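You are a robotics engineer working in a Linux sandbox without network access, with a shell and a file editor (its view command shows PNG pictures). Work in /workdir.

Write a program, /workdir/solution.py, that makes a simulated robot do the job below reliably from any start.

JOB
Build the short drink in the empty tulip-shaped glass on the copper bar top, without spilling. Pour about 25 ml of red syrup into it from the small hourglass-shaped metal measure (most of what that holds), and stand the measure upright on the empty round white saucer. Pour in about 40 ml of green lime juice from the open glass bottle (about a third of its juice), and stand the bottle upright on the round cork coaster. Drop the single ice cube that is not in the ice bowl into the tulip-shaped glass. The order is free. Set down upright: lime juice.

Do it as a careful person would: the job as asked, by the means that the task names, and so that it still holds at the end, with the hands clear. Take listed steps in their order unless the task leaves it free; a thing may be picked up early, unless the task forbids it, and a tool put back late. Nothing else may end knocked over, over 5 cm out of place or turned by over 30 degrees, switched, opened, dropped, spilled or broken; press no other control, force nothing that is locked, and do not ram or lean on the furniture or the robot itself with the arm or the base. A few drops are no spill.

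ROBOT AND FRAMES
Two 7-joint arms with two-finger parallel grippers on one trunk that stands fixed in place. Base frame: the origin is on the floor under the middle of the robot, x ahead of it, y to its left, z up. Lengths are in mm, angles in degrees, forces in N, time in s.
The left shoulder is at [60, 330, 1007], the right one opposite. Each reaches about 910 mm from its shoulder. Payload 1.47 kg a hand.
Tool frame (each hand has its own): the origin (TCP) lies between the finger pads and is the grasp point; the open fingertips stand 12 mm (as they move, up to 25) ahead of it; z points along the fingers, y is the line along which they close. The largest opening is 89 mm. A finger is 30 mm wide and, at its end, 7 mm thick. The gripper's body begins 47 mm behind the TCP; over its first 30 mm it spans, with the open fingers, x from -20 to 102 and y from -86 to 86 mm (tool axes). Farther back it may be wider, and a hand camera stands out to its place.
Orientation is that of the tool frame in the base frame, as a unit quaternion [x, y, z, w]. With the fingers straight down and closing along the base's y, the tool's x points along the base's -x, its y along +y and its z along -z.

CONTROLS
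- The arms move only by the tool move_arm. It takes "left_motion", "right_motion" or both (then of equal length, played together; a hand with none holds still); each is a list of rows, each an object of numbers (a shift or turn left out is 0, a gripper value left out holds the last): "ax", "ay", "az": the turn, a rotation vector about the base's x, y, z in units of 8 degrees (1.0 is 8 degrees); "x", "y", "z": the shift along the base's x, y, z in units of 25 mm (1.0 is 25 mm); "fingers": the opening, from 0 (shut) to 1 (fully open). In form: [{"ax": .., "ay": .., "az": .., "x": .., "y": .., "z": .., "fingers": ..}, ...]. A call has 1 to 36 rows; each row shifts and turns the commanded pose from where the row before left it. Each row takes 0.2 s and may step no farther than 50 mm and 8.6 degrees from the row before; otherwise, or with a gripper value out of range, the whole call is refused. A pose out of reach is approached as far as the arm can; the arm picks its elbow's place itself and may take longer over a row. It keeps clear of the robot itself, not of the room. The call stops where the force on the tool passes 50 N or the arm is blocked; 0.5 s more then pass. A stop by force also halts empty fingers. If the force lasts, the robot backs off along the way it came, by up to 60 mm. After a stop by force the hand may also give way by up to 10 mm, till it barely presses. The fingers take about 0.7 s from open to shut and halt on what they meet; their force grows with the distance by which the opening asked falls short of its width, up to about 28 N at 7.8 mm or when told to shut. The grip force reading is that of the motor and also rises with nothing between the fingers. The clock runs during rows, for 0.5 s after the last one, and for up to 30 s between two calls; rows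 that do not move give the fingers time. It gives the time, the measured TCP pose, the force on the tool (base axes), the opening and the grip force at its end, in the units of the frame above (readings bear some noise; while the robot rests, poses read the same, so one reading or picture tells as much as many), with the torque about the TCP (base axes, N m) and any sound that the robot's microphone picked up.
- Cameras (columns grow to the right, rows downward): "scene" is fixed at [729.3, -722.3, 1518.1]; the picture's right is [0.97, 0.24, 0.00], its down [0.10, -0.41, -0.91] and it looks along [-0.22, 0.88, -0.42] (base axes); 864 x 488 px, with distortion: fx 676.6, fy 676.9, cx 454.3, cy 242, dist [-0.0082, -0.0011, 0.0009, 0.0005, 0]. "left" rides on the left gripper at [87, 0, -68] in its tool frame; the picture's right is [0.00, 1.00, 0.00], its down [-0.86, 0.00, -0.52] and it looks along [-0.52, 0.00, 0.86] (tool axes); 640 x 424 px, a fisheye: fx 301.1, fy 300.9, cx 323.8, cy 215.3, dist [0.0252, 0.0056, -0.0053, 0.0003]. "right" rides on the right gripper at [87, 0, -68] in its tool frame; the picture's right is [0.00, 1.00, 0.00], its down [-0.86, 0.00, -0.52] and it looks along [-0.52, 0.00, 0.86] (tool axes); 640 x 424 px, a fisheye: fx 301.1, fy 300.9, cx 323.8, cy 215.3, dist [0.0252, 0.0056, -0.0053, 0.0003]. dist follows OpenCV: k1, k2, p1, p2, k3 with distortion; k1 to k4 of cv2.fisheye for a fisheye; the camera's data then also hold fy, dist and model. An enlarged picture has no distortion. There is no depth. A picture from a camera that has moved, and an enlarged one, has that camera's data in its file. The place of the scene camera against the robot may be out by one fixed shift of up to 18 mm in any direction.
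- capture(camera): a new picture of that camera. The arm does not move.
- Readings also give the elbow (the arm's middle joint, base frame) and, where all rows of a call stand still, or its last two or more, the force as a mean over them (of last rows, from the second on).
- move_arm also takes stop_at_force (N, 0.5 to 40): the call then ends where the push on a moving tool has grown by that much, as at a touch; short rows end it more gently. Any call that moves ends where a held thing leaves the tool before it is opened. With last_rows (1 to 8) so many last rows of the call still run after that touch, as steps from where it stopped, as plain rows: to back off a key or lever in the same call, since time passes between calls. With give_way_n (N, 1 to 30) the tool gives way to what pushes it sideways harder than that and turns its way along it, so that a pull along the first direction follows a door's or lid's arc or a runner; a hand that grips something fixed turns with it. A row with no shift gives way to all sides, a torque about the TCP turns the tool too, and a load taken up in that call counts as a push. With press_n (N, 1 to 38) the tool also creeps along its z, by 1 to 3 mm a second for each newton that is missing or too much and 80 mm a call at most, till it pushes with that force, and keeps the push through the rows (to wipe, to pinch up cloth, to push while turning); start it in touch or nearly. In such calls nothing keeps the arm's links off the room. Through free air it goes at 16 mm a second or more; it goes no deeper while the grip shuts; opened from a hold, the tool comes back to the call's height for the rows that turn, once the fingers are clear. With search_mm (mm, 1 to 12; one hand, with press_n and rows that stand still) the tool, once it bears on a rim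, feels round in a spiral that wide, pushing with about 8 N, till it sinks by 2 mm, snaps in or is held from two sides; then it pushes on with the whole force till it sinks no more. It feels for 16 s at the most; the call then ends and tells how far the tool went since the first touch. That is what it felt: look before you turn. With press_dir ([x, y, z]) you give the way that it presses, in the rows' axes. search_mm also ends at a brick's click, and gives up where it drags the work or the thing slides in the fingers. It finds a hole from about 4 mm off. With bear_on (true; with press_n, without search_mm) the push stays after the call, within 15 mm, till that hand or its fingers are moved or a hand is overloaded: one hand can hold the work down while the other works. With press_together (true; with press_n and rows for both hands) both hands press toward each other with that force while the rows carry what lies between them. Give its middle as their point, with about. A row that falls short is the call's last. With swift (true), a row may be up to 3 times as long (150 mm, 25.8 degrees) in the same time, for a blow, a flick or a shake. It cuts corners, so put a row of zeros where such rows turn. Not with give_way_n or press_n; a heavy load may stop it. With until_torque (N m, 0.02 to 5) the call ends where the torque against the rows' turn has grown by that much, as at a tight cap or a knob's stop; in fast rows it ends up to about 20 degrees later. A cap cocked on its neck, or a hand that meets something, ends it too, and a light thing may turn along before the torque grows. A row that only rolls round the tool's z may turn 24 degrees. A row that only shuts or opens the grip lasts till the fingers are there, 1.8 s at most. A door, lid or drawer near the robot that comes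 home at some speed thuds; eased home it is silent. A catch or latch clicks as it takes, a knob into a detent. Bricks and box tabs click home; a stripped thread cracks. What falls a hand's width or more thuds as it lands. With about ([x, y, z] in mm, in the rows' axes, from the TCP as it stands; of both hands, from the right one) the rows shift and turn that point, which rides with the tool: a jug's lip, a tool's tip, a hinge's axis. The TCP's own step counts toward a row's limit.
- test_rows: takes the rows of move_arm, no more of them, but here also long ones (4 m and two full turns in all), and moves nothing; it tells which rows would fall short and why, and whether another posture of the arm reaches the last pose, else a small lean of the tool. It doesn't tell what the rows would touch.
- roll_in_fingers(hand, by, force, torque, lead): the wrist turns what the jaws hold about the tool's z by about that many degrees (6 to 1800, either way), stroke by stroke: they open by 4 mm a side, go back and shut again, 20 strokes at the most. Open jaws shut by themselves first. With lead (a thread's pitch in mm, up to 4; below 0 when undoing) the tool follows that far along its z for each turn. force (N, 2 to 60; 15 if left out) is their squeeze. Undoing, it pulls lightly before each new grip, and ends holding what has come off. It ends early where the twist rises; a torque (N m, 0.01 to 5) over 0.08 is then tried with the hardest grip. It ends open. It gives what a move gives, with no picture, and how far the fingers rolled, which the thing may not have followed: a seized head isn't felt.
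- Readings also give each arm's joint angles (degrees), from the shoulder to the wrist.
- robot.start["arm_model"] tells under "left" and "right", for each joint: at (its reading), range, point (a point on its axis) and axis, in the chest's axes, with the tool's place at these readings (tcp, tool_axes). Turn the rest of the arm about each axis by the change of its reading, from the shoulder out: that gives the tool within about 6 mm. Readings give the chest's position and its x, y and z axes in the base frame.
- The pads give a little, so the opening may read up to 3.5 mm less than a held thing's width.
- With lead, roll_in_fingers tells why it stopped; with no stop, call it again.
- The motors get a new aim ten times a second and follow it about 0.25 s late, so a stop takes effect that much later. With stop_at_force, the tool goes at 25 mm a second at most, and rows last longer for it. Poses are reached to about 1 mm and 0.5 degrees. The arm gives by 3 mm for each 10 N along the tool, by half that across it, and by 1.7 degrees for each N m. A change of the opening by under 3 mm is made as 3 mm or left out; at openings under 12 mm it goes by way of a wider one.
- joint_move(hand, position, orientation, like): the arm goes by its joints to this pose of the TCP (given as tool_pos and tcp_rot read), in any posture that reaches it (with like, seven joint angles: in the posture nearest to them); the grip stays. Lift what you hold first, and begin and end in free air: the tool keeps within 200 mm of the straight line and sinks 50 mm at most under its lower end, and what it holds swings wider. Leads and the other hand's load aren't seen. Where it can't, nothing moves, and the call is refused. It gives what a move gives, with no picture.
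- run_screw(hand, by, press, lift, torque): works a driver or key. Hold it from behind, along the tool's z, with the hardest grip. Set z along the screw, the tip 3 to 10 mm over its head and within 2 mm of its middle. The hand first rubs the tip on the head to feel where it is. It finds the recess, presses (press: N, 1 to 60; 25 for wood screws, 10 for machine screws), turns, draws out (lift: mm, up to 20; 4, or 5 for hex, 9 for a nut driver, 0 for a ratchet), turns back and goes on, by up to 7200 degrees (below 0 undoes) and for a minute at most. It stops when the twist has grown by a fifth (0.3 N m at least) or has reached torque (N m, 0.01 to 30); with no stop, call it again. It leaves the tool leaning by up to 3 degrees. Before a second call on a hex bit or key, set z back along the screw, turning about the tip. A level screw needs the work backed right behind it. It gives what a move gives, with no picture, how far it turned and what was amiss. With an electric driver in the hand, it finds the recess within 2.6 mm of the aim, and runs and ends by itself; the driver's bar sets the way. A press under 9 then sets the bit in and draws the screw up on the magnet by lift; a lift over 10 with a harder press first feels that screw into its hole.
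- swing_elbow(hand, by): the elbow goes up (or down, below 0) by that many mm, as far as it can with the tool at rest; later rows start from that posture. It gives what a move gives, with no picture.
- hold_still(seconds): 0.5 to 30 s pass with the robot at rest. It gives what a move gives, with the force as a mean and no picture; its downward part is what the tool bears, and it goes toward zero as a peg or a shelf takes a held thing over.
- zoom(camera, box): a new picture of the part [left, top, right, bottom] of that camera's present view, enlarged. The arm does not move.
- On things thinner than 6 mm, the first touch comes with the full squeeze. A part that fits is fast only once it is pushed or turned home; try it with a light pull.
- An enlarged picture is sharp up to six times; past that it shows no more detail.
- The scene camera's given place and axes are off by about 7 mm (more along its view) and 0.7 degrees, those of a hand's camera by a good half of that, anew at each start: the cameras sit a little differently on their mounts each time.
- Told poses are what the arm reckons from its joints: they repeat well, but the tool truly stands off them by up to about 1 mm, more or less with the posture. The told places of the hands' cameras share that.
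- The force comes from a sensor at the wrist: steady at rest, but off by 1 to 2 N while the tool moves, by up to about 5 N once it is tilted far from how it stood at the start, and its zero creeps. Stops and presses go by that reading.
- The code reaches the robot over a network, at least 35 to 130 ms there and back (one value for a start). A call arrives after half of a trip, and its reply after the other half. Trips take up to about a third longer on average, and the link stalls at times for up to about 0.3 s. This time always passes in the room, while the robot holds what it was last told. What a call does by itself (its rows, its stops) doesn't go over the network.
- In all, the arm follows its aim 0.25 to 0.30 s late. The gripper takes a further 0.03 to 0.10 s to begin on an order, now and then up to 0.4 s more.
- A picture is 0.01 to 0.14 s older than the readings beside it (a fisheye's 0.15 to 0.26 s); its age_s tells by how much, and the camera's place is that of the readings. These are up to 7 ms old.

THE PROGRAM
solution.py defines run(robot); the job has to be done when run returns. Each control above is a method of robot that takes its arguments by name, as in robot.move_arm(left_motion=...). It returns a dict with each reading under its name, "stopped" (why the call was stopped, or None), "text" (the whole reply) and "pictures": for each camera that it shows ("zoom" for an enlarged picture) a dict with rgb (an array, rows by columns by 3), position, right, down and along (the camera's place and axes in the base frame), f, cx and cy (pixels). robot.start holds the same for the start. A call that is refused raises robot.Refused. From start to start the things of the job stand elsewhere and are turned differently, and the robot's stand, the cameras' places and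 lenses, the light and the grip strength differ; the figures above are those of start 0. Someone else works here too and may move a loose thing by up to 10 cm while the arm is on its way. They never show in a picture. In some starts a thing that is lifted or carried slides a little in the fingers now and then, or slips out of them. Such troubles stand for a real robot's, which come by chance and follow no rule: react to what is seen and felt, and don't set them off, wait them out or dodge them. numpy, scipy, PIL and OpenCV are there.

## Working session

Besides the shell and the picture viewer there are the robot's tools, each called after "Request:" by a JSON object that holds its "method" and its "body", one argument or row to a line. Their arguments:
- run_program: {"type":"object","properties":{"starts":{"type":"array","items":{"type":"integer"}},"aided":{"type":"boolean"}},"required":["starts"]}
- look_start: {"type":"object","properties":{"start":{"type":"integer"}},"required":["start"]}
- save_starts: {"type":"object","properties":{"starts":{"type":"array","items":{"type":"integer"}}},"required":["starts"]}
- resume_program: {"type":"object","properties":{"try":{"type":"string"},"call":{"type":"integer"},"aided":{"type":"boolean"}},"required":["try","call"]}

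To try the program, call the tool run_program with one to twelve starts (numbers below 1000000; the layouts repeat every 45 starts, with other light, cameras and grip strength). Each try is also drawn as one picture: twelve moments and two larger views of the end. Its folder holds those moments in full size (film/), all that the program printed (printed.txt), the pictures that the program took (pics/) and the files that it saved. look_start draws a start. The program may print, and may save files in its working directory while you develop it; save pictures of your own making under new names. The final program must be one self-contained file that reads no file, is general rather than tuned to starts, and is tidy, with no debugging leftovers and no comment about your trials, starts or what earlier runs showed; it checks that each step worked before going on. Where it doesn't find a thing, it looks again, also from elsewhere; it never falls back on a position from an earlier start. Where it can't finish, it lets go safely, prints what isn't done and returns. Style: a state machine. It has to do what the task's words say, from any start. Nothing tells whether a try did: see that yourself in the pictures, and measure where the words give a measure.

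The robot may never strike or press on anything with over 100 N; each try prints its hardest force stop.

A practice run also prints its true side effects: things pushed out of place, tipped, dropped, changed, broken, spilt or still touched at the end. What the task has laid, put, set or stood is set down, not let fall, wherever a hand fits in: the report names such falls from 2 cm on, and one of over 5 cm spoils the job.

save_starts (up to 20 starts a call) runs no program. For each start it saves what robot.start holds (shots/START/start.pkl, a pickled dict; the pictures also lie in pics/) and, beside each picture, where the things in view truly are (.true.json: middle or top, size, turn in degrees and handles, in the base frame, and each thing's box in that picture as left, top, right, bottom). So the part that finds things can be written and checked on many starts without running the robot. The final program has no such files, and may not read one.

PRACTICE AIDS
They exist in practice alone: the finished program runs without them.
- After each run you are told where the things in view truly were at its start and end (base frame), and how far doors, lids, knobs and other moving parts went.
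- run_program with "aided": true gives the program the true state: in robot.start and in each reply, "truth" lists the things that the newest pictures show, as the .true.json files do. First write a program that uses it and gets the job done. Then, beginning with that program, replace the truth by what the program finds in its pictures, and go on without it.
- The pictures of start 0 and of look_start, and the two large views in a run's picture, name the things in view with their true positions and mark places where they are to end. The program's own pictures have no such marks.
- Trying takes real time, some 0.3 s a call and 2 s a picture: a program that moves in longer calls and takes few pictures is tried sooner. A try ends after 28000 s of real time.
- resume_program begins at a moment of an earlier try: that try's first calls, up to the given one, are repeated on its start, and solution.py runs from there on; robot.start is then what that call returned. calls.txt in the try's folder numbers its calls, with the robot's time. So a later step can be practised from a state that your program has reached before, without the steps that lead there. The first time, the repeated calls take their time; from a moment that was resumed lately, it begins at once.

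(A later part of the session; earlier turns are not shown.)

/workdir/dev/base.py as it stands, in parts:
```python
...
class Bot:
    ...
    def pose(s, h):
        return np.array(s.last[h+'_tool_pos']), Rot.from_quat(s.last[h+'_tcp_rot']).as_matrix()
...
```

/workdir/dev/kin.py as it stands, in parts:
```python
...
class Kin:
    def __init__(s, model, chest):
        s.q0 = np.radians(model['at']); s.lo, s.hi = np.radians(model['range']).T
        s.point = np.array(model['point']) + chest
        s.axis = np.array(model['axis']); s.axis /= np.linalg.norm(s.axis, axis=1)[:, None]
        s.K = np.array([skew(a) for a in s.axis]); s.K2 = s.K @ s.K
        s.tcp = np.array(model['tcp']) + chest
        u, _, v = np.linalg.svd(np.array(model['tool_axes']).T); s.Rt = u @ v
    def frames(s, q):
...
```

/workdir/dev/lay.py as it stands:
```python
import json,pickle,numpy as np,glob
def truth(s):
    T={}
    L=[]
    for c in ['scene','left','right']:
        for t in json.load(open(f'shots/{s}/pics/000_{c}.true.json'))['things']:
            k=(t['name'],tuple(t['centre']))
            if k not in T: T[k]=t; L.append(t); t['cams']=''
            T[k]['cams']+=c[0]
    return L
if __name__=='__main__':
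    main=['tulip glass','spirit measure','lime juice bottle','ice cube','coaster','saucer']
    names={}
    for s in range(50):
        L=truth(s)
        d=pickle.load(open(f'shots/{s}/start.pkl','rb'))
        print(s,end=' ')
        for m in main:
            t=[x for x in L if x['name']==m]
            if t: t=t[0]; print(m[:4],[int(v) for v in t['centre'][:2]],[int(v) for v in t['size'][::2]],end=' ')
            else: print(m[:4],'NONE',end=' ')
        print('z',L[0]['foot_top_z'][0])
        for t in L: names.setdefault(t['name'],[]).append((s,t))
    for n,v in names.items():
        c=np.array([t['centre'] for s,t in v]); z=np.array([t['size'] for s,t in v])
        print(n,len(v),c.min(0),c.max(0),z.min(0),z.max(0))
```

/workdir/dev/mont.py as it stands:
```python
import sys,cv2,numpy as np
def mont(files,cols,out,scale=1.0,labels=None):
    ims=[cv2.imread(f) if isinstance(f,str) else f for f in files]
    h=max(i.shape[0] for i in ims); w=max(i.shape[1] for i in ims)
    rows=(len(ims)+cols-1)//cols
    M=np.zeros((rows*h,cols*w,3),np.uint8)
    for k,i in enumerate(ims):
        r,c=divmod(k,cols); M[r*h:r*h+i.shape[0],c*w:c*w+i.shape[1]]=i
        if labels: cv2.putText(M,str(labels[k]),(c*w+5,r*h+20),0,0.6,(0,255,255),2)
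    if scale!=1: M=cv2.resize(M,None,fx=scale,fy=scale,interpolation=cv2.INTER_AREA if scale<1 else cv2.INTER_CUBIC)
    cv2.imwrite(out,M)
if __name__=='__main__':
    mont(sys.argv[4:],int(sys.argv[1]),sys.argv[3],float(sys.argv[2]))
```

View /workdir/view/a.png

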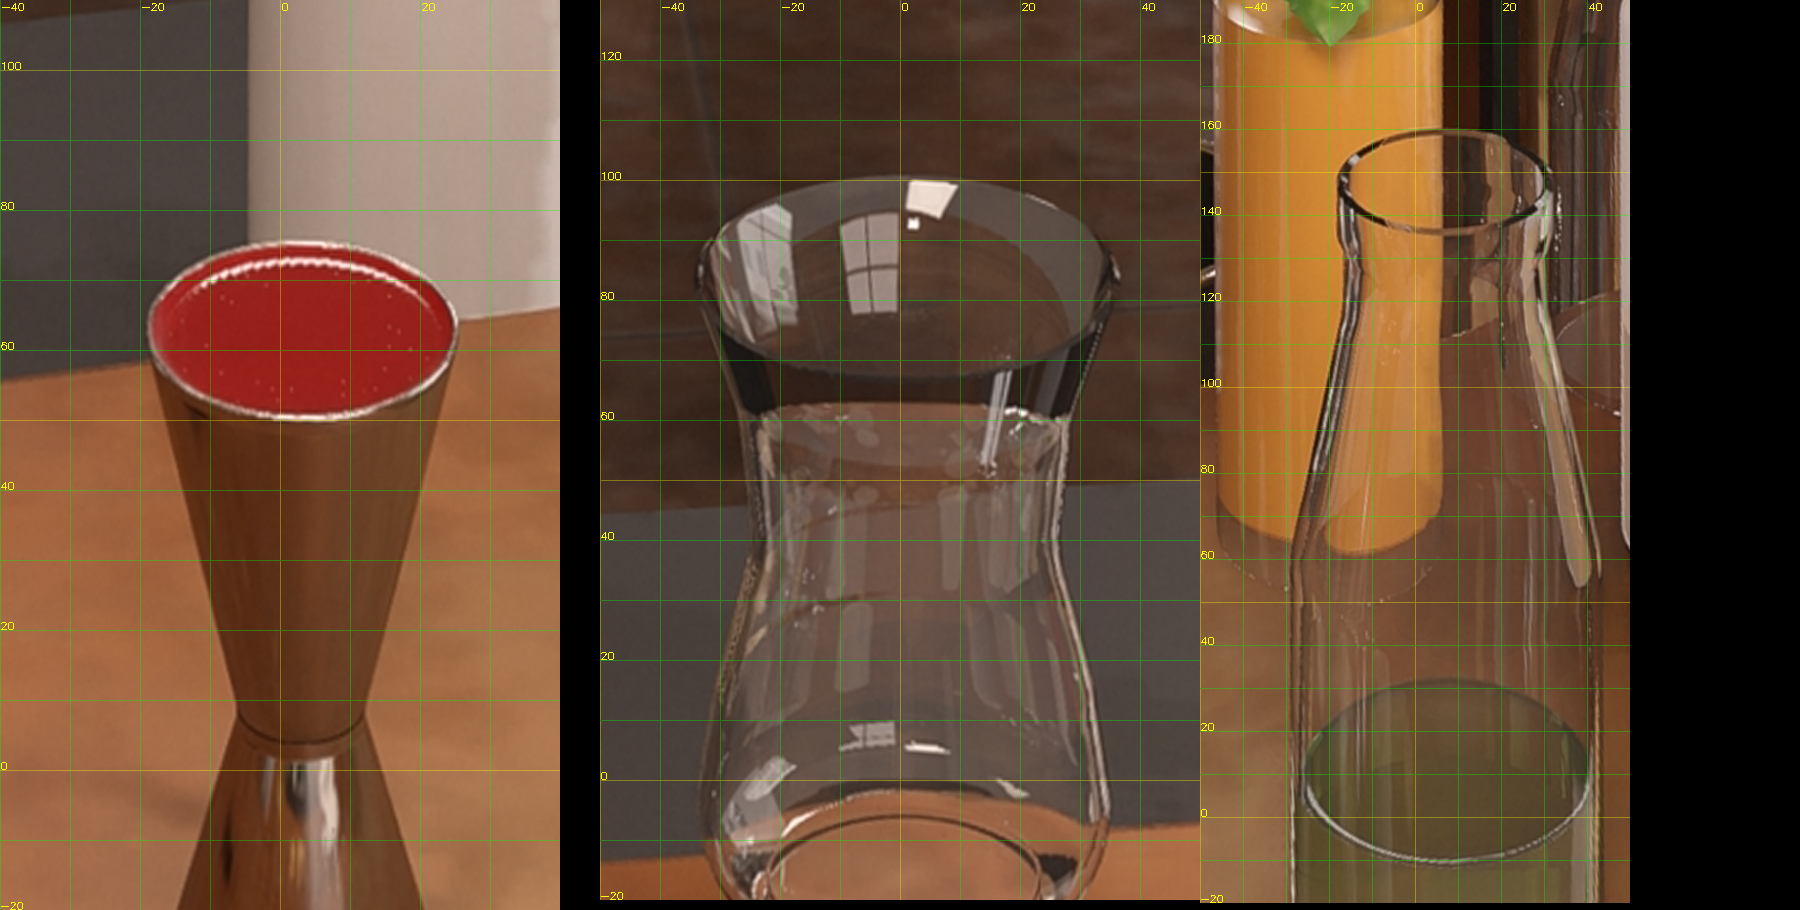

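```bash
mkdir -p /workdir/parts; cd /workdir; cat > parts/a_head.py <<'E'
"""Builds a short drink: syrup from the measure, lime juice from the bottle, one ice cube.

The hand cameras survey the bar top, a sampling planner picks the arm, the grasp and the way
for each step, and the free hand watches the level in the glass while the other one pours.
Lengths are in mm, volumes in ml, angles in degrees (joint angles in radians).
"""
from dataclasses import dataclass

import cv2
import numpy as np
from scipy import ndimage, optimize
from scipy.spatial.transform import Rotation

HANDS = ("left", "right")
TABLE = 940.0                       # height of the bar top
TABLE_FRONT = 310.0                 # nothing of the bar lies nearer to the robot
UP = np.array([0.0, 0.0, 1.0])
MAX_OPENING = 89.0


class Trouble(Exception):
    """A step did not work out."""


# ---------------------------------------------------------------- geometry

def unit(v):
    return v / np.linalg.norm(v, axis=-1, keepdims=True)


def heading(yaw, pitch=0.0):
    """Unit vectors with this compass direction that point `pitch` below the level."""
    a, p = np.broadcast_arrays(np.radians(yaw), np.radians(pitch))
    return np.stack([np.cos(a) * np.cos(p), np.sin(a) * np.cos(p), -np.sin(p)], -1)


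def bearing(v):
    return np.degrees(np.arctan2(v[..., 1], v[..., 0]))


def wrap(angle):
    return (angle + 180.0) % 360.0 - 180.0


def tool_axes(yaw, pitch):
    """Tool orientation: fingers along the heading, closing level, camera on top."""
    z, x = heading(yaw, pitch), heading(yaw, np.asarray(pitch) - 90.0)
    return np.stack([x, np.cross(z, x), z], -1)


def turn(rotvec):
    """Rotation matrices of rotation vectors given in degrees."""
    rotvec = np.asarray(rotvec, float)
    flat = Rotation.from_rotvec(rotvec.reshape(-1, 3), degrees=True).as_matrix()
    return flat.reshape(rotvec.shape + (3,))


def turn_between(start, end):
    """Rotation vectors (degrees, base axes) that take one orientation to the other."""
    m = end @ np.swapaxes(start, -1, -2)
    return Rotation.from_matrix(m.reshape(-1, 3, 3)).as_rotvec(degrees=True).reshape(m.shape[:-1])


def apply(matrix, v):
    return (matrix @ v[..., None])[..., 0]


def on_table(xy, height=0.0):
    return np.array([xy[0], xy[1], TABLE + height])


E
cat > parts/b_things.py <<'E'
# ---------------------------------------------------------------- the things of the job

@dataclass(frozen=True)
class Shape:
    """A thing that is round about its upright axis; profiles are (height, radius) pairs."""
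    outside: tuple
    inside: tuple = ()

    @property
    def height(self):
        return self.outside[-1][0]

    @property
    def radius(self):
        return max(r for _, r in self.outside)

    @property
    def rim(self):
        return self.outside[-1][1]

    def radius_at(self, z):
        return np.interp(z, *np.transpose(self.outside))

    def bore_at(self, z):
        return np.interp(z, *np.transpose(self.inside))

    def _slices(self):
        edges = np.linspace(self.inside[0][0], self.height, 401)
        z = (edges[1:] + edges[:-1]) / 2
        return edges, z, self.bore_at(z), edges[1] - edges[0]

    def volume_at(self, level):
        edges, _, r, dz = self._slices()
        return np.interp(level, edges, np.r_[0, np.cumsum(np.pi * r * r * dz)]) / 1000

    def level_of(self, volume):
        edges = self._slices()[0]
        return np.interp(volume, self.volume_at(edges), edges)

    def holds(self, tilt):
        """What stays inside at this tilt."""
        _, z, r, dz = self._slices()
        slope = np.tan(np.radians(np.clip(tilt, 0.01, 89.99)))
        dry = np.clip((self.inside[-1][1] - (self.height - z) / slope) / r, -1, 1)
        return float(np.sum(r * r * (np.arccos(dry) - dry * np.sqrt(1 - dry * dry))) * dz / 1000)

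    def tilt_for(self, volume):
        """The tilt at which this much stays inside."""
        tilts = np.arange(90.0, -0.1, -0.25)
        return float(np.interp(volume, [self.holds(t) for t in tilts], tilts))

    def skin(self, spacing):
        """Points on the outside, from the middle of the foot, with the axis as z."""
        points = [np.zeros((1, 3))]
        for z in np.linspace(0, self.height, int(np.ceil(self.height / spacing)) + 1):
            r = self.radius_at(z)
            a = np.linspace(0, 360, 4 * int(np.ceil(np.pi * r / 2 / spacing)), endpoint=False)
            points.append(r * heading(a) + z * UP)
        return np.concatenate(points)


SHAPES = {
    "glass": Shape(((0, 23), (6, 24), (12, 30), (22, 34), (40, 31.5), (68, 25), (86, 27), (110, 35)),
                   ((8, 20), (13, 28), (22, 32), (40, 29.5), (68, 23), (86, 25), (110, 33.3))),
    "measure": Shape(((0, 19.5), (31, 9), (34, 9), (88, 22)), ((35, 8.2), (88, 21.2))),
    "bottle": Shape(((0, 35.5), (79, 35.5), (148, 22.5), (155, 25), (169, 25)),
                    ((5, 33.3), (79, 33.3), (148, 20.3), (155, 22), (169, 22))),
    "cube": Shape(((0, 17), (25, 17))),
    "coaster": Shape(((0, 50), (6, 50))),
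    "saucer": Shape(((0, 35), (20, 75))),
}


@dataclass(frozen=True)
class Pour:
    """What is poured from where, and how that vessel is best held."""
    vessel: str
    amount: float
    stand: str
    stand_height: float
    grip_heights: tuple
    pitches: tuple
    opening: float
    width: float
    most_tilt: float


POURS = {
    "measure": Pour("measure", 25.0, "saucer", 9.0, (36.0, 36.0), (22.0, 38.0), 62.0, 26.0, 75.0),
    "bottle": Pour("bottle", 40.0, "coaster", 6.0, (52.0, 62.0), (10.0, 22.0), 89.0, 71.0, 90.0),
}


E
cat > parts/c_arm.py <<'E'
# ---------------------------------------------------------------- the arms and the room they need

def hand_balls(opening):
    """Balls (x, y, z, radius) in the tool frame that cover the hand at this opening."""
    tip = np.interp(opening, [22, 44, 71, 89], [25, 24, 19, 12])
    knuckle = np.interp(opening, [0, 44, 89], [46, 64, 78]), np.interp(opening, [0, 44, 89], [-44, -51, -70])
    balls = [(94, 0, -83, 20), (60, 0, -106, 12), (0, 0, -160, 44), (-44, 0, -93, 17), (-44, 0, -109, 17)]
    for side in (-1, 1):
        pin = np.array([opening / 2 + 12, tip - 45])
        middle = (pin + knuckle) / 2
        balls += [(x, side * (opening / 2 + y), tip - z, r) for x in (-9, 9) for y, z, r in ((4, 5, 6.5), (7, 20, 8))]
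        balls += [(0, side * pin[0], pin[1], 15), (0, side * middle[0], middle[1], 13),
                  (0, side * knuckle[0], knuckle[1], 11), (0, side * 22, -90, 31), (0, side * 14, -125, 36)]
        balls += [(x, side * y, -60, 15) for x in (-10, 10) for y in (13, 39)]
    return np.array(balls, float)


class Arm:
    """Kinematics of one arm, for many postures at once."""

    TURN_LENGTH = 200.0     # mm of error that a radian of error counts for
    LINK_RADII = np.array([50, 50, 50, 50, 50, 48, 46, 46, 40, 42, 42, 43, 43, 43], float)

    def __init__(self, model, chest):
        self.rest = np.radians(model["at"])
        self.low, self.high = np.radians(model["range"]).T
        self.high[[3, 5]] = np.radians([155.0, 150.0])      # short of folding onto itself
        self.points = np.array(model["point"]) + chest
        self.axes = unit(np.array(model["axis"]))
        self.cross = np.cross(np.eye(3), self.axes[:, None])
        self.tcp = np.array(model["tcp"]) + chest
        self.tool = Rotation.from_matrix(np.array(model["tool_axes"]).T).as_matrix()
        self.shoulder = self.points[0]

    def forward(self, q):
        """Joint points, joint axes, tool place and tool orientation."""
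        angle = (q - self.rest)[..., None, None]
        turns = np.eye(3) + np.sin(angle) * self.cross + (1 - np.cos(angle)) * (self.cross @ self.cross)
        points, axes = np.empty((2,) + q.shape + (3,))
        rot = turns[..., 0, :, :]
        points[..., 0, :], axes[..., 0, :] = self.points[0], self.axes[0]
        for i in range(1, 7):
            points[..., i, :] = points[..., i - 1, :] + rot @ (self.points[i] - self.points[i - 1])
            axes[..., i, :] = rot @ self.axes[i]
            rot = rot @ turns[..., i, :, :]
        return points, axes, points[..., 6, :] + rot @ (self.tcp - self.points[6]), rot @ self.tool

    def step(self, q, place, rot, damping):
        """The least joint step toward a tool pose, and the error before it."""
        points, axes, tcp, tool = self.forward(q)
        twist = np.cross(np.swapaxes(tool, -1, -2), np.swapaxes(rot, -1, -2)).sum(-2) / 2
        sine = np.linalg.norm(twist, axis=-1, keepdims=True)
        angle = np.arctan2(sine, ((tool * rot).sum((-1, -2))[..., None] - 1) / 2)
        error = np.concatenate([place - tcp, self.TURN_LENGTH * twist * angle / np.maximum(sine, 1e-9)], -1)
        jac = np.concatenate([np.cross(axes, tcp[..., None, :] - points), self.TURN_LENGTH * axes], -1)
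        gram = np.swapaxes(jac, -1, -2) @ jac + damping ** 2 * np.eye(6)
        return (jac @ np.linalg.solve(gram, error[..., None]))[..., 0], np.linalg.norm(error, axis=-1)

    def solve(self, seeds, place, rot):
        """Postures for tool poses, found from the seeds, and which of them are good."""
        q = seeds
        for damping in [60.0] * 16 + [15.0] * 8 + [3.0] * 6:
            dq, error = self.step(q, place, rot, damping)
            dq *= np.minimum(1, 0.6 / np.maximum(np.abs(dq).max(-1, keepdims=True), 1e-9))
            q = np.clip(q + dq, self.low + 0.15, self.high - 0.15)
        return q, error < 0.5

    def follow(self, q, places, rots):
        """The postures along tool paths, and the strain of each: 1 at a limit or a singular spot."""
        postures, strain = [], np.zeros(len(q))
        for i in range(places.shape[1]):
            before, size = q, None
            for damping in (8.0, 4.0, 2.0):
                dq, error = self.step(q, places[:, i], rots[:, i], damping)
                size = error if size is None else size
                q = q + np.clip(dq, -0.6, 0.6)
            haste = np.abs(q - before).max(-1) * self.TURN_LENGTH / (size + 3.0)
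            room = np.minimum(q - self.low, self.high - q).min(-1)
            strain = np.max([strain, haste / 6.0, error / 1.5, np.exp((0.08 - room) / 0.12)], 0)
            postures.append(q)
        return np.stack(postures, 1), strain

    def body(self, q, opening):
        """Centres of the balls that cover the links and the hand, their radii, and the tool pose."""
        points, axes, tcp, tool = self.forward(q)
        shoulder, upper, elbow, wrist, flange = (points[..., i, :] for i in (1, 2, 3, 4, 6))
        aside = unit(np.cross(upper - shoulder, elbow - upper))
        fore = axes[..., 4, :] * np.sign(self.axes[4] @ (self.points[4] - self.points[3]))
        back = -tool[..., 2]
        across = unit(np.cross(back, flange - wrist))
        links = [(shoulder + upper) / 2, (shoulder + 3 * upper) / 4, upper, elbow - 15 * aside, elbow + 65 * aside,
                 (elbow + wrist - 230 * fore) / 2 + 40 * aside, wrist - 220 * fore, wrist - 150 * fore,
                 wrist - 75 * fore + 35 * across, wrist + 35 * across, wrist - 30 * across,
                 flange + 95 * back, flange + 50 * back, (flange + 95 * back + wrist) / 2]
        hand = hand_balls(opening)
        centres = np.concatenate([np.stack(links, -2), tcp[..., None, :] + hand[:, :3] @ np.swapaxes(tool, -1, -2)], -2)
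        return centres, np.r_[self.LINK_RADII, hand[:, 3]], tcp, tool


class Room:
    """Distances to whatever stands on the bar, on a grid."""

    CELL, FAR = 4.0, 110.0
    LOW, HIGH = np.array([200.0, -800.0, TABLE]), np.array([1120.0, 820.0, TABLE + 340])
    GRID = [np.arange(a, b, 4.0, dtype=np.float32) for a, b in zip(LOW, HIGH)]

    def __init__(self, field):
        self.field = field

    @classmethod
    def from_heights(cls, heights):
        """The room around a height map that is laid on the grid."""
        field = np.full([len(g) for g in cls.GRID], cls.FAR, np.float32)
        for top in np.arange(10.0, heights.max() + 10, 10.0):
            aside = cv2.distanceTransform((heights <= top - 10).astype(np.uint8), cv2.DIST_L2, 5) * cls.CELL
            above = np.maximum(cls.GRID[2] - TABLE - top, 0).astype(np.float32)
            np.minimum(field, np.sqrt(aside[..., None] ** 2 + above ** 2), out=field)
        return cls(field)

    def with_posts(self, posts):
        """This room with upright cylinders (xy, radius, height) added."""
        field = self.field.copy()
        for xy, radius, height in posts:
            near = [np.flatnonzero(np.abs(self.GRID[i] - xy[i]) < radius + self.FAR) for i in (0, 1)]
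            aside = np.hypot(self.GRID[0][near[0], None] - xy[0], self.GRID[1][near[1]] - xy[1]) - radius
            gap = np.hypot(np.maximum(aside, 0)[..., None], np.maximum(self.GRID[2] - TABLE - height, 0))
            field[np.ix_(*near)] = np.minimum(field[np.ix_(*near)], gap)
        return Room(field)

    def distance(self, points):
        index = np.clip(((points - self.LOW) / self.CELL + 0.5).astype(np.int32), 0, np.array(self.field.shape) - 1)
        return self.field[index[..., 0], index[..., 1], index[..., 2]]


def clearance(arm, q, opening, room, load=None, other=None):
    """The least spare room of each posture; `load` are tool-frame points, `other` the other arm's balls."""
    centres, radii, tcp, tool = arm.body(q, opening)
    link = np.arange(len(radii)) < len(arm.LINK_RADII)
    x, y, z = np.moveaxis(centres, -1, 0)
    things = room.distance(centres) - radii - np.where(link, 10.0, 5.0)
    table = np.hypot(np.maximum(TABLE_FRONT - x, 0), np.maximum(z - TABLE, 0)) - radii
    table = np.where(link, table - 8.0, 4.0 * (table - 3.0))
    post = np.hypot(x, y) - 70.0 - radii
    stands = np.sqrt((x - 60.0) ** 2 + (np.abs(y) - 330.0) ** 2 + np.maximum(z - 1060.0, 0) ** 2) - 125.0 - radii
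    stands[..., :6] = np.inf
    spare = np.min([things, table, post, stands, z - 800.0 - radii], 0).min(-1)
    outer = np.arange(8, 19)
    fold = np.linalg.norm(centres[..., outer, None, :] - centres[..., None, :2, :], axis=-1)
    spare = np.minimum(spare, (fold - radii[outer, None] - 70.0).min((-1, -2)))
    if load is not None:
        held = tcp[..., None, :] + load @ np.swapaxes(tool, -1, -2)
        spare = np.minimum(spare, room.distance(held).min(-1) - 5.0)
    if other is not None:
        coarse = np.concatenate([centres[..., 2:17, :], (tcp - 45 * tool[..., 2])[..., None, :]], -2)
        squared = (coarse ** 2).sum(-1)[..., None] + (other[:, :3] ** 2).sum(-1) - 2 * coarse @ other[:, :3].T
        apart = (np.sqrt(np.maximum(squared, 0)) - other[:, 3]).min(-1) - np.r_[radii[2:17], 90.0]
        spare = np.minimum(spare, apart.min(-1) - 25.0)
    return spare


E
cat > parts/d_plan.py <<'E'
# ---------------------------------------------------------------- planning

AHEAD = 6.0             # a vessel's axis lies this far ahead of the TCP
LIP_SHORT = 10.0        # the lip stays this far short of the middle of the glass
LIP_GAP = 9.0           # room kept between the rim of the glass and what is above it
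HOVER = 18.0            # height above the stand at which carrying starts and ends


class Batch(dict):
    """Candidate plans: equally long arrays by name, with the posture "q" and the "cost" so far."""

    def __len__(self):
        return len(self["cost"])

    def take(self, index):
        return Batch({name: values[index] for name, values in self.items()})

    def best(self, count):
        return self.take(np.argsort(self["cost"])[:count])

    def spread(self, count):
        """As many candidates as this, by repeating the present ones."""
        return self.take(np.arange(count if len(self) else 0) % max(len(self), 1))


def pose_path(keys, counts):
    """Tool paths through key poses (place, orientation), with so many steps from each to the next."""
    places, rots = [], []
    for (p0, r0), (p1, r1), count in zip(keys, keys[1:], counts):
        s = np.linspace(0, 1, count + 1)[1:, None]
        places.append(p0[:, None] + s * (p1 - p0)[:, None])
        rots.append(turn(s * turn_between(r0, r1)[:, None]) @ r0[:, None])
    return np.concatenate(places, 1), np.concatenate(rots, 1)


def upright_pose(plans, foot, yaw):
    """The tool pose that has the held vessel upright with its foot there."""
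    rot = tool_axes(yaw, plans["pitch"])
    return foot - apply(rot, plans["foot"]), rot


def vessel_points(plans, points):
    """Points of the held vessel, in the tool frame."""
    return plans["foot"][:, None] + points @ tool_axes(0.0, plans["pitch"])


def pour_poses(plans, pour, glass, tilts):
    """Tool poses that tip the vessel about its lip, which stays as low over the glass as it can."""
    shape = SHAPES[pour.vessel]
    upright = tool_axes(plans["pour_yaw"], plans["pitch"])
    toward = heading(plans["pour_yaw"] + plans["pour_side"])
    lip = plans["foot"] + apply(np.swapaxes(upright, 1, 2), shape.height * UP + shape.rim * toward)
    hand, skin = hand_balls(pour.width), vessel_points(plans, shape.skin(14.0))
    points = np.concatenate([np.broadcast_to(hand[:, :3], (len(plans),) + hand[:, :3].shape), skin], 1) - lip[:, None]
    radii = np.r_[hand[:, 3], np.zeros(skin.shape[1])] + LIP_GAP
    grid = np.arange(0.0, 106.0, 7.0)

    def tipped(angles):
        return turn(np.asarray(angles)[:, None] * np.cross(UP, toward)[:, None]) @ upright[:, None]

    spots = points[:, None] @ np.swapaxes(tipped(grid), 2, 3) - LIP_SHORT * toward[:, None, None]
    beside = np.maximum(np.hypot(spots[..., 0], spots[..., 1]) - SHAPES["glass"].rim, 0)
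    over = np.where(beside < radii, np.sqrt(np.maximum(radii ** 2 - beside ** 2, 0)) - spots[..., 2], 0).max(-1)
    over = np.maximum(over, -spots[..., len(hand):, 2].min(-1) - 30.0)
    over = np.maximum.accumulate(over[:, ::-1], 1)[:, ::-1]
    weights = np.array([np.interp(tilts, grid, row) for row in np.eye(len(grid))])
    lips = on_table(glass, SHAPES["glass"].height) - LIP_SHORT * toward[:, None] + (over @ weights)[..., None] * UP
    rots = tipped(tilts)
    return lips - apply(rots, lip[:, None]), rots


class Planner:
    """Tries many ways to do a step with one arm and keeps those with the most room to spare."""

    def __init__(self, arm, rng, other=None, effort=1):
        self.arm, self.rng, self.other, self.effort = arm, rng, other, effort

    def postures(self, plans, place, rot, opening, room, seeds=None):
        """Gives each candidate a posture for its tool pose; drops those without a free one."""
        if seeds is None:
            seeds = self.rng.uniform(self.arm.low, self.arm.high, (len(plans), 7))
        wrist = np.linalg.norm(place - 247.0 * rot[:, :, 2] - self.arm.shoulder, axis=1) < 730.0
        plans = plans.take(wrist)
        plans["q"], found = self.arm.solve(seeds[wrist], place[wrist], rot[wrist])
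        plans = plans.take(found)
        return plans.take(clearance(self.arm, plans["q"], opening, room, other=self.other) > 0)

    def along(self, plans, places, rots, opening, room, load=None):
        """Moves the candidates along their tool paths; drops those that do not get through."""
        if not len(plans):
            return plans
        postures, strain = self.arm.follow(plans["q"], places, rots)
        able = strain < 1
        plans, postures, strain = plans.take(able), postures[able], strain[able]
        load = None if load is None else load[able, None]
        spare = clearance(self.arm, postures, opening, room, load, self.other).min(1, initial=np.inf)
        plans["q"] = postures[:, -1]
        plans["cost"] = plans["cost"] + 3.0 * np.exp(-np.maximum(spare, 0) / 10.0) + 2.0 * strain ** 2
        return plans.take(spare > 0)

    def way_in(self, plans, place, rot, opening, room):
        """Adds the straight way between a grasp pose and the "ready" pose in front of it."""
        at_grasp = plans["q"]
        plans["grasp_q"] = at_grasp
        ready = place + plans["way"]
        plans = self.along(plans, *pose_path([(place, rot), (ready, rot)], [5]), opening, room)
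        plans["ready_q"], plans["q"] = plans["q"], plans["grasp_q"]
        return plans

    def carry(self, plans, name, pour, end, end_yaw, room):
        """Adds a way to carry the vessel upright: up, across and down to the foot place `end`."""
        count, start, start_yaw = len(plans), plans["at"], plans["yaw"]
        level = np.maximum(self.rng.choice([0.0, 125.0, 185.0, 225.0], count) + TABLE,
                           np.maximum(start[:, 2], end[:, 2]))
        vias = []
        for spot in (start, end):
            pull = self.rng.choice([0.0, 0.0, 40.0, 90.0, 160.0], count)
            via = spot + pull[:, None] * heading(bearing(self.arm.shoulder - spot))
            vias.append(np.c_[via[:, :2], level])
            plans["cost"] = plans["cost"] + pull / 800.0
        middle = upright_pose(plans, (vias[0] + vias[1]) / 2, (start_yaw + end_yaw) / 2)
        keys = [upright_pose(plans, start, start_yaw), upright_pose(plans, vias[0], start_yaw), middle,
                upright_pose(plans, vias[1], end_yaw), upright_pose(plans, end, end_yaw)]
        plans[name + "_vias"], plans["at"], plans["yaw"] = np.stack(vias, 1), end, end_yaw
        plans["cost"] = plans["cost"] + np.abs(end_yaw - start_yaw) / 300.0 + (level - TABLE) / 1000.0
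        load = vessel_points(plans, SHAPES[pour.vessel].skin(28.0))
        return self.along(plans, *pose_path(keys, [5, 6, 6, 5]), pour.width, room, load)

    def grasps(self, pour, xy, room):
        """Ways to take hold of a vessel from the side and to lift it."""
        count, draw = 2500 * self.effort, self.rng.uniform
        plans = Batch(cost=np.zeros(count), pitch=draw(*pour.pitches, count),
                      grasp_yaw=bearing(on_table(xy) - self.arm.shoulder) + draw(-110, 110, count))
        up = tool_axes(0.0, plans["pitch"])[:, 2]
        plans["foot"] = AHEAD * UP - draw(*pour.grip_heights, count)[:, None] * up
        slope = draw(5, 85, count)
        plans["way"] = -(75.0 + 0.4 * slope)[:, None] * heading(plans["grasp_yaw"], slope)
        plans = self.postures(plans, *upright_pose(plans, on_table(xy), plans["grasp_yaw"]), pour.opening, room)
        plans = self.way_in(plans, *upright_pose(plans, on_table(xy), plans["grasp_yaw"]), pour.opening, room)
        plans["yaw"], plans["at"] = plans["grasp_yaw"], np.tile(on_table(xy, HOVER), (len(plans), 1))
        place, rot = upright_pose(plans, plans["at"], plans["yaw"])
        return self.along(plans, place[:, None], rot[:, None], pour.width, room)

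    def pours(self, plans, pour, glass, room):
        """Adds ways to bring the held vessel to the glass, tip it and right it again."""
        plans = plans.best(150 * self.effort).spread(900 * self.effort)
        count = len(plans)
        plans["pour_yaw"] = plans["yaw"] + wrap(bearing(on_table(glass) - self.arm.shoulder)
                                                + self.rng.uniform(-90, 90, count) - plans["yaw"])
        plans["pour_side"] = self.rng.choice([-90.0, 90.0], count)
        if not count:
            return plans
        place, rot = pour_poses(plans, pour, glass, [0.0])
        plans = self.carry(plans, "pour", pour, place[:, 0] + apply(rot[:, 0], plans["foot"]), plans["pour_yaw"], room)
        if not len(plans):
            return plans
        plans["pour_q"] = plans["q"]
        load = vessel_points(plans, SHAPES[pour.vessel].skin(28.0))
        tilts = np.linspace(0, pour.most_tilt, 12)[1:]
        plans = self.along(plans, *pour_poses(plans, pour, glass, tilts), pour.width, room.without_glass, load)
        plans["q"] = plans["pour_q"]
        return plans

    def set_downs(self, plans, pour, stand, room):
        """Adds ways to carry the vessel to its stand, to set it down and to draw the hand back."""
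        plans = plans.best(150 * self.effort).spread(900 * self.effort)
        count, foot = len(plans), on_table(stand, pour.stand_height)
        if not count:
            return plans
        swing = self.rng.uniform(-1, 1, count) * self.rng.choice([12.0, 45.0, 100.0], count)
        plans["stand_yaw"] = plans["yaw"] + wrap(bearing(foot - self.arm.shoulder) + swing - plans["yaw"])
        slope = self.rng.uniform(5, 85, count)
        plans["way_out"] = -(75.0 + 0.4 * slope)[:, None] * heading(plans["stand_yaw"], slope)
        plans = self.carry(plans, "stand", pour, np.tile(foot + (HOVER + 12) * UP, (count, 1)), plans["stand_yaw"], room)
        if not len(plans):
            return plans
        place, rot = upright_pose(plans, foot, plans["stand_yaw"])
        keys = [(place + HOVER * UP, rot), (place, rot), (place + plans["way_out"], rot)]
        return self.along(plans, *pose_path(keys, [2, 5]), pour.opening, room.without_stand)


E
cat > dev/offplan.py <<'E'
import sys,time,pickle; sys.path.insert(0,'dev')
for f in ['a_head','b_things','c_arm','d_plan']: exec(open(f'parts/{f}.py').read())
from lay import truth
NAMES={'glass':'tulip glass','measure':'spirit measure','bottle':'lime juice bottle','cube':'ice cube','coaster':'coaster','saucer':'saucer'}
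CLUT=[(438,390,33,156),(438,390,52,197),(489,486,29,165),(489,486,10,196),(525,-288,29,165),(525,-288,10,196),(406,516,36,172),(472,-182,42,70),(666,-156,51,154),(627,485,51,154),(515,-420,47,175),(450,-535,43,128),(665,-375,41,120),(418,-310,60,14),(531,643,100,50)]
def layout(s):
    L=truth(s); off=np.array([t for t in L if t['name']=='mint sprig'][0]['centre'][:2])-[438,390]
    at={k:np.array([t for t in L if t['name']==v][0]['centre'][:2]) for k,v in NAMES.items()}
    return at,[(np.array(c[:2])+off,c[2],c[3]) for c in CLUT]
def posts(at,skip):
    out=[]
    for k,xy in at.items():
        if k in skip: continue
        out.append((xy,SHAPES[k].radius,SHAPES[k].height))
    return out
if __name__=='__main__':
  for s in map(int,sys.argv[1:]):
    d=pickle.load(open(f'shots/{s}/start.pkl','rb'))
    arms={h:Arm(d['arm_model'][h],np.array(d['chest position'])) for h in HANDS}
    at,cl=layout(s)
    base=Room.from_heights(np.zeros((len(Room.GRID[0]),len(Room.GRID[1])))).with_posts([(c,r+6,h+6) for c,r,h in cl])
    rng=np.random.default_rng(0); t0=time.time(); txt=''
    for v in POURS:
        pour=POURS[v]
        room=base.with_posts(posts(at,[v])); room.without_glass=base.with_posts(posts(at,[v,'glass'])); room.without_stand=room
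        for h in HANDS:
            pl=Planner(arms[h],rng)
            a=pl.grasps(pour,at[v],room); b=pl.pours(a,pour,at['glass'],room); c=pl.set_downs(b,pour,at[pour.stand],room)
            txt+=f' | {v[0]}{h[0].upper()} {len(a):3d} {len(b):3d} {len(c):3d} '+(f"{c['cost'].min():4.1f}" if len(c) else '  - ')
    print(f'{s:2d}',txt,'%.0fs'%(time.time()-t0),flush=True)
E
export OMP_NUM_THREADS=1; (python3 dev/offplan.py $(seq 0 22) > /tmp/o1 2>&1 & python3 dev/offplan.py $(seq 23 44) > /tmp/o2 2>&1; wait); cat /tmp/o1 /tmp/o2
```

```text
 0  | mL   0   0   0   -  | mR  37  35  36  8.5 | bL   0   0   0   -  | bR   5  11  17  9.5 2s
 1  | mL 117 121  19  6.4 | mR 215 120   0   -  | bL  25  68  73  4.4 | bR  28  26  33  7.0 3s
 2  | mL   0   0   0   -  | mR   1  42   0   -  | bL  96  62  10  5.9 | bR 100 114   6  8.0 3s
 3  | mL   3   0   0   -  | mR   3   0   0   -  | bL  85  96 123  3.2 | bR 117  48 123  3.7 3s
 4  | mL  26  45  74  6.9 | mR   0   0   0   -  | bL  53  80  62  3.4 | bR  99  23  12  5.3 3s
 5  | mL   0   0   0   -  | mR 109  23  45  7.3 | bL  33  33   4  7.0 | bR  46  31 152  3.1 3s
 6  | mL  16  49  25  6.9 | mR   5  46   0   -  | bL  42 110  46  5.0 | bR  74  50  15  6.4 3s
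 7  | mL  40 107  16  7.4 | mR  13 118  55  8.0 | bL  48  39  58  4.1 | bR 192  18   4  5.7 4s
 8  | mL  55  27   1  8.0 | mR  45  65   0   -  | bL  10  22  23  5.9 | bR 120  35  27  4.9 3s
 9  | mL 283  81   0   -  | mR 345 146   0   -  | bL 125  81   0   -  | bR 137  39   0   -  4s
10  | mL 145  79  55  6.5 | mR  47 106   0   -  | bL  89  10  50  4.1 | bR  11  19   0   -  3s
11  | mL  44  86   0   -  | mR  51  99   0   -  | bL  20 137   1  9.5 | bR  20  54   0   -  4s
12  | mL 111 126  81  6.4 | mR 211 162   2  8.6 | bL  26  65  28  4.0 | bR  23  75   0   -  4s
13  | mL  20  14   0   -  | mR  29 141   0   -  | bL  10  33  14  8.4 | bR  10 125   9 11.4 61s
14  | mL  66  75 106  7.2 | mR  61 103   0   -  | bL  56  95  19  4.1 | bR 131 106   1  8.2 4s
15  | mL  65  27  98  7.2 | mR  11  15   0   -  | bL  41  78   9  5.1 | bR  43  59  36  4.1 3s
16  | mL 153 141 111  6.5 | mR 165  81   0   -  | bL   0   0   0   -  | bR   0   0   0   -  2s
17  | mL  50  16   5 10.4 | mR  55  43   0   -  | bL 222 115   0   -  | bR 255  76   0   -  3s
18  | mL  75  25   0   -  | mR 112 135   0   -  | bL   0   0   0   -  | bR  28 100   1 13.7 3s
19  | mL  43  21  13  7.6 | mR   7   9   0   -  | bL  14  15  53  7.2 | bR  90  14  83  4.0 3s
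20  | mL   1   6 110 13.2 | mR   0   0   0   -  | bL  54  33  14  5.9 | bR  49  32  15  6.5 3s
21  | mL  69 132  75  6.6 | mR   0   0   0   -  | bL  51  95  86  4.5 | bR   0   0   0   -  2s
22  | mL  89  97  62  6.3 | mR   0   0   0   -  | bL  65 123   5  5.6 | bR 132  51   0   -  3s
23  | mL   0   0   0   -  | mR  94  52 197  6.1 | bL  46  43   0   -  | bR  13  23  38  8.3 3s
24  | mL   2  44 126  8.1 | mR   0   0   0   -  | bL  60  28   2  9.7 | bR 132  62   3  8.1 3s
25  | mL   4  60   0   -  | mR  55 133   0   -  | bL  22   6  79  6.2 | bR  10  64 135  4.5 3s
26  | mL  68  34 140  6.5 | mR  47  36   0   -  | bL  56  56  20  4.6 | bR  45  40   2  8.8 4s
27  | mL  48  66  39  7.6 | mR   0   0   0   -  | bL  91  57  82  4.0 | bR  85 116 131  3.3 3s
28  | mL  42  48  87  6.6 | mR   0   0   0   -  | bL  69  42  22  5.3 | bR  71  25  13  5.8 3s
29  | mL  75 126  21  6.3 | mR 204 109   0   -  | bL  13 102  94  4.8 | bR  39  36   8  6.3 3s
30  | mL 121  19  11  7.5 | mR 228  92  15  8.0 | bL   0   0   0   -  | bR   1 129  27  8.9 3s
31  | mL  20   5   0   -  | mR 131 172 102  7.1 | bL   0   0   0   -  | bR  59  57  35  5.9 3s
32  | mL   0   0   0   -  | mR   0   0   0   -  | bL 200  82 261  2.9 | bR 273  74 249  3.2 2s
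33  | mL  12  17  15 11.6 | mR   3   0   0   -  | bL  49  31 142  4.8 | bR  49  18  15  8.5 3s
34  | mL 134  90   0   -  | mR 264 154   0   -  | bL  16  76  35  6.8 | bR  51  57  23  6.5 3s
35  | mL   0   0   0   -  | mR  12  16   0   -  | bL 197  99 260  3.0 | bR 270  84 233  3.8 3s
36  | mL  21   0   0   -  | mR   0   0   0   -  | bL  64 111 114  3.4 | bR 102  37 213  3.9 3sbash:  1633 Killed                     python3 dev/offplan.py $(seq 23 44) > /tmp/o2 2>&1
```

```bash
cd /workdir; cat > dev/draw.py <<'E'
import sys; sys.path.insert(0,'dev')
from offplan import *
from mont import mont
ims=[];S=list(map(int,sys.argv[1:]))
for s in S:
    at,cl=layout(s); k=0.42
    im=np.full((460,520,3),255,np.uint8); P=lambda p:(int(260-p[1]*k+30),int(450-p[0]*k))
    for c,r,h in cl: cv2.circle(im,P(c),int(r*k),(int(255-h),)*3,-1)
    for n,col in dict(glass=(255,0,0),measure=(0,0,255),bottle=(0,160,0),cube=(255,200,0),coaster=(0,140,200),saucer=(200,0,200)).items():
        cv2.circle(im,P(at[n]),int(SHAPES[n].radius*k),col,2 if n in('saucer','coaster') else -1)
    for y in (330,-330): cv2.circle(im,P((60,y)),20,(0,0,0),1)
    cv2.rectangle(im,(0,0),(519,459),(0,0,0)); cv2.putText(im,str(s),(10,30),0,1,(0,0,0),2); ims.append(im)
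mont(ims,4,'view/a.png',0.85)
E
python3 dev/draw.py 2 3 9 11 13 17 18 20 32 35 36 25
cat > dev/static.py <<'E'
import sys; sys.path.insert(0,'dev')
from offplan import *
for s in map(int,sys.argv[1:]):
    d=pickle.load(open(f'shots/{s}/start.pkl','rb'))
    arms={h:Arm(d['arm_model'][h],np.array(d['chest position'])) for h in HANDS}
    at,cl=layout(s)
    base=Room.from_heights(np.zeros((len(Room.GRID[0]),len(Room.GRID[1])))).with_posts([(c,r+6,h+6) for c,r,h in cl])
    rng=np.random.default_rng(0)
    for v in POURS:
        pour=POURS[v]; other=[x for x in POURS if x!=v][0]; txt=''
        for moved in (0,1):
            a=dict(at)
            if moved: a[other]=at[POURS[other].stand]
            room=base.with_posts(posts(a,[v,pour.stand]))
            for h in HANDS:
              for xy,z in ((at[v],0),(at[pour.stand],pour.stand_height)):
                pl=Planner(arms[h],rng); n=3000
                p=Batch(cost=np.zeros(n),pitch=rng.uniform(*pour.pitches,n),yaw=bearing(on_table(xy)-arms[h].shoulder)+rng.uniform(-1,1,n)*rng.choice([15,130],n))
                p['foot']=AHEAD*UP-pour.grip_heights[1]*tool_axes(0.0,p['pitch'])[:,2]
                p=pl.postures(p,*upright_pose(p,on_table(xy,z),p['yaw']),pour.opening,room)
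                txt+=(f' {h[0]}:' if z==0 else '>')+(f"{len(p):3d}({p['pitch'].min():.0f}-{p['pitch'].max():.0f})" if len(p) else '    -     ')
            txt+=' ||'
        print(f'{s:2d}',v[0],txt,flush=True)
E
python3 dev/static.py 2 3 9 11 13 17 18 20 32 35 36 25 34 40
```

```text
 2 m  l: 26(23-38)>120(22-38) r:  4(23-35)>    -      || l: 27(22-37)>  7(26-36) r:  6(22-38)>    -      ||
 2 b  l:138(10-22)> 25(12-22) r: 97(11-22)>158(10-22) || l:157(10-22)> 42(10-21) r:129(11-22)>149(10-22) ||
 3 m  l:  5(25-35)>    -      r: 22(23-32)>    -      || l: 49(22-38)>    -      r:420(22-38)>    -      ||
 3 b  l:110(11-22)>161(11-22) r:215(10-22)>117(10-22) || l:110(10-22)>208(10-22) r:207(10-22)>116(11-22) ||
 9 m  l:544(22-38)>    -      r:645(22-38)>    -      || l:702(22-38)>192(22-38) r:659(22-38)>    -      ||
 9 b  l:145(10-22)>    -      r:311(10-22)>    -      || l:197(10-22)>    -      r:393(10-22)>    -      ||
11 m  l: 23(22-38)>  6(23-38) r:278(22-38)>    -      || l: 52(23-38)>208(22-38) r:351(22-38)>    -      ||
11 b  l: 13(11-21)> 25(11-22) r:114(10-22)>    -      || l: 88(10-22)> 40(11-22) r:141(10-22)>    -      ||
13 m  l: 22(27-38)>201(22-38) r: 32(22-37)>    -      || l: 25(26-37)>  4(27-29) r: 40(22-38)>    -      ||
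13 b  l: 24(11-21)> 87(11-22) r:  8(13-21)> 73(10-22) || l: 39(11-22)>189(10-22) r: 74(10-22)> 70(10-22) ||
17 m  l: 40(22-38)> 53(22-37) r:400(22-38)>    -      || l:109(22-38)>185(22-38) r:454(22-38)>467(22-38) ||
17 b  l:404(10-22)>    -      r:413(10-22)>  8(15-22) || l:412(10-22)>    -      r:433(10-22)> 10(14-22) ||
18 m  l: 57(23-38)>    -      r:351(22-38)>    -      || l:253(22-38)>120(22-38) r:371(22-38)>    -      ||
18 b  l:    -     > 15(12-22) r: 24(10-22)> 21(11-22) || l:  2(20-22)>162(10-22) r: 17(12-22)>129(10-22) ||
20 m  l:  4(25-31)>101(22-38) r:    -     >    -      || l:531(22-38)>153(22-38) r:305(22-38)>    -      ||
20 b  l:199(10-22)> 12(10-20) r: 71(10-22)>110(10-22) || l:188(10-22)>348(10-22) r: 62(12-22)>145(10-22) ||
32 m  l:    -     > 52(22-32) r:    -     >    -      || l:    -     > 58(22-33) r:    -     >    -      ||
32 b  l:412(10-22)>372(10-22) r:426(10-22)>403(10-22) || l:417(10-22)>397(10-22) r:436(10-22)>390(10-22) ||
35 m  l: 12(25-37)> 18(22-28) r: 28(24-37)>    -      || l: 96(22-38)> 35(22-27) r:408(22-38)>    -      ||
35 b  l:237(10-22)>389(10-22) r:410(10-22)>394(10-22) || l:260(10-22)>421(10-22) r:418(10-22)>388(10-22) ||
36 m  l: 37(22-38)>331(22-38) r:  6(22-32)>    -      || l:  3(30-34)> 26(22-37) r:  3(33-35)>    -      ||
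36 b  l: 56(10-22)>108(11-22) r:208(10-22)>240(10-22) || l: 63(11-22)>106(11-22) r:237(10-22)>251(10-22) ||
25 m  l: 46(27-38)> 33(22-37) r: 81(22-38)>    -      || l: 60(25-38)>198(22-38) r: 60(22-38)>    -      ||
25 b  l: 36(10-22)>241(10-22) r:  8(11-20)>254(10-22) || l: 50(11-22)>328(10-22) r: 36(10-22)>238(10-22) ||
34 m  l: 86(22-38)>    -      r:543(22-38)> 25(22-30) || l:100(22-38)>  7(23-34) r:531(22-38)>171(22-32) ||
34 b  l: 16(11-22)>251(10-22) r: 38(10-22)>133(10-22) || l:103(10-22)>335(10-22) r:405(10-22)>137(10-22) ||
40 m  l:166(22-38)>172(22-38) r: 40(23-38)>    -      || l:110(22-38)>  1(28-28) r: 63(24-38)>    -      ||
40 b  l: 95(10-22)>132(11-22) r: 64(12-22)> 76(10-22) || l: 93(10-22)>174(10-22) r: 84(11-22)> 65(10-22) ||
```

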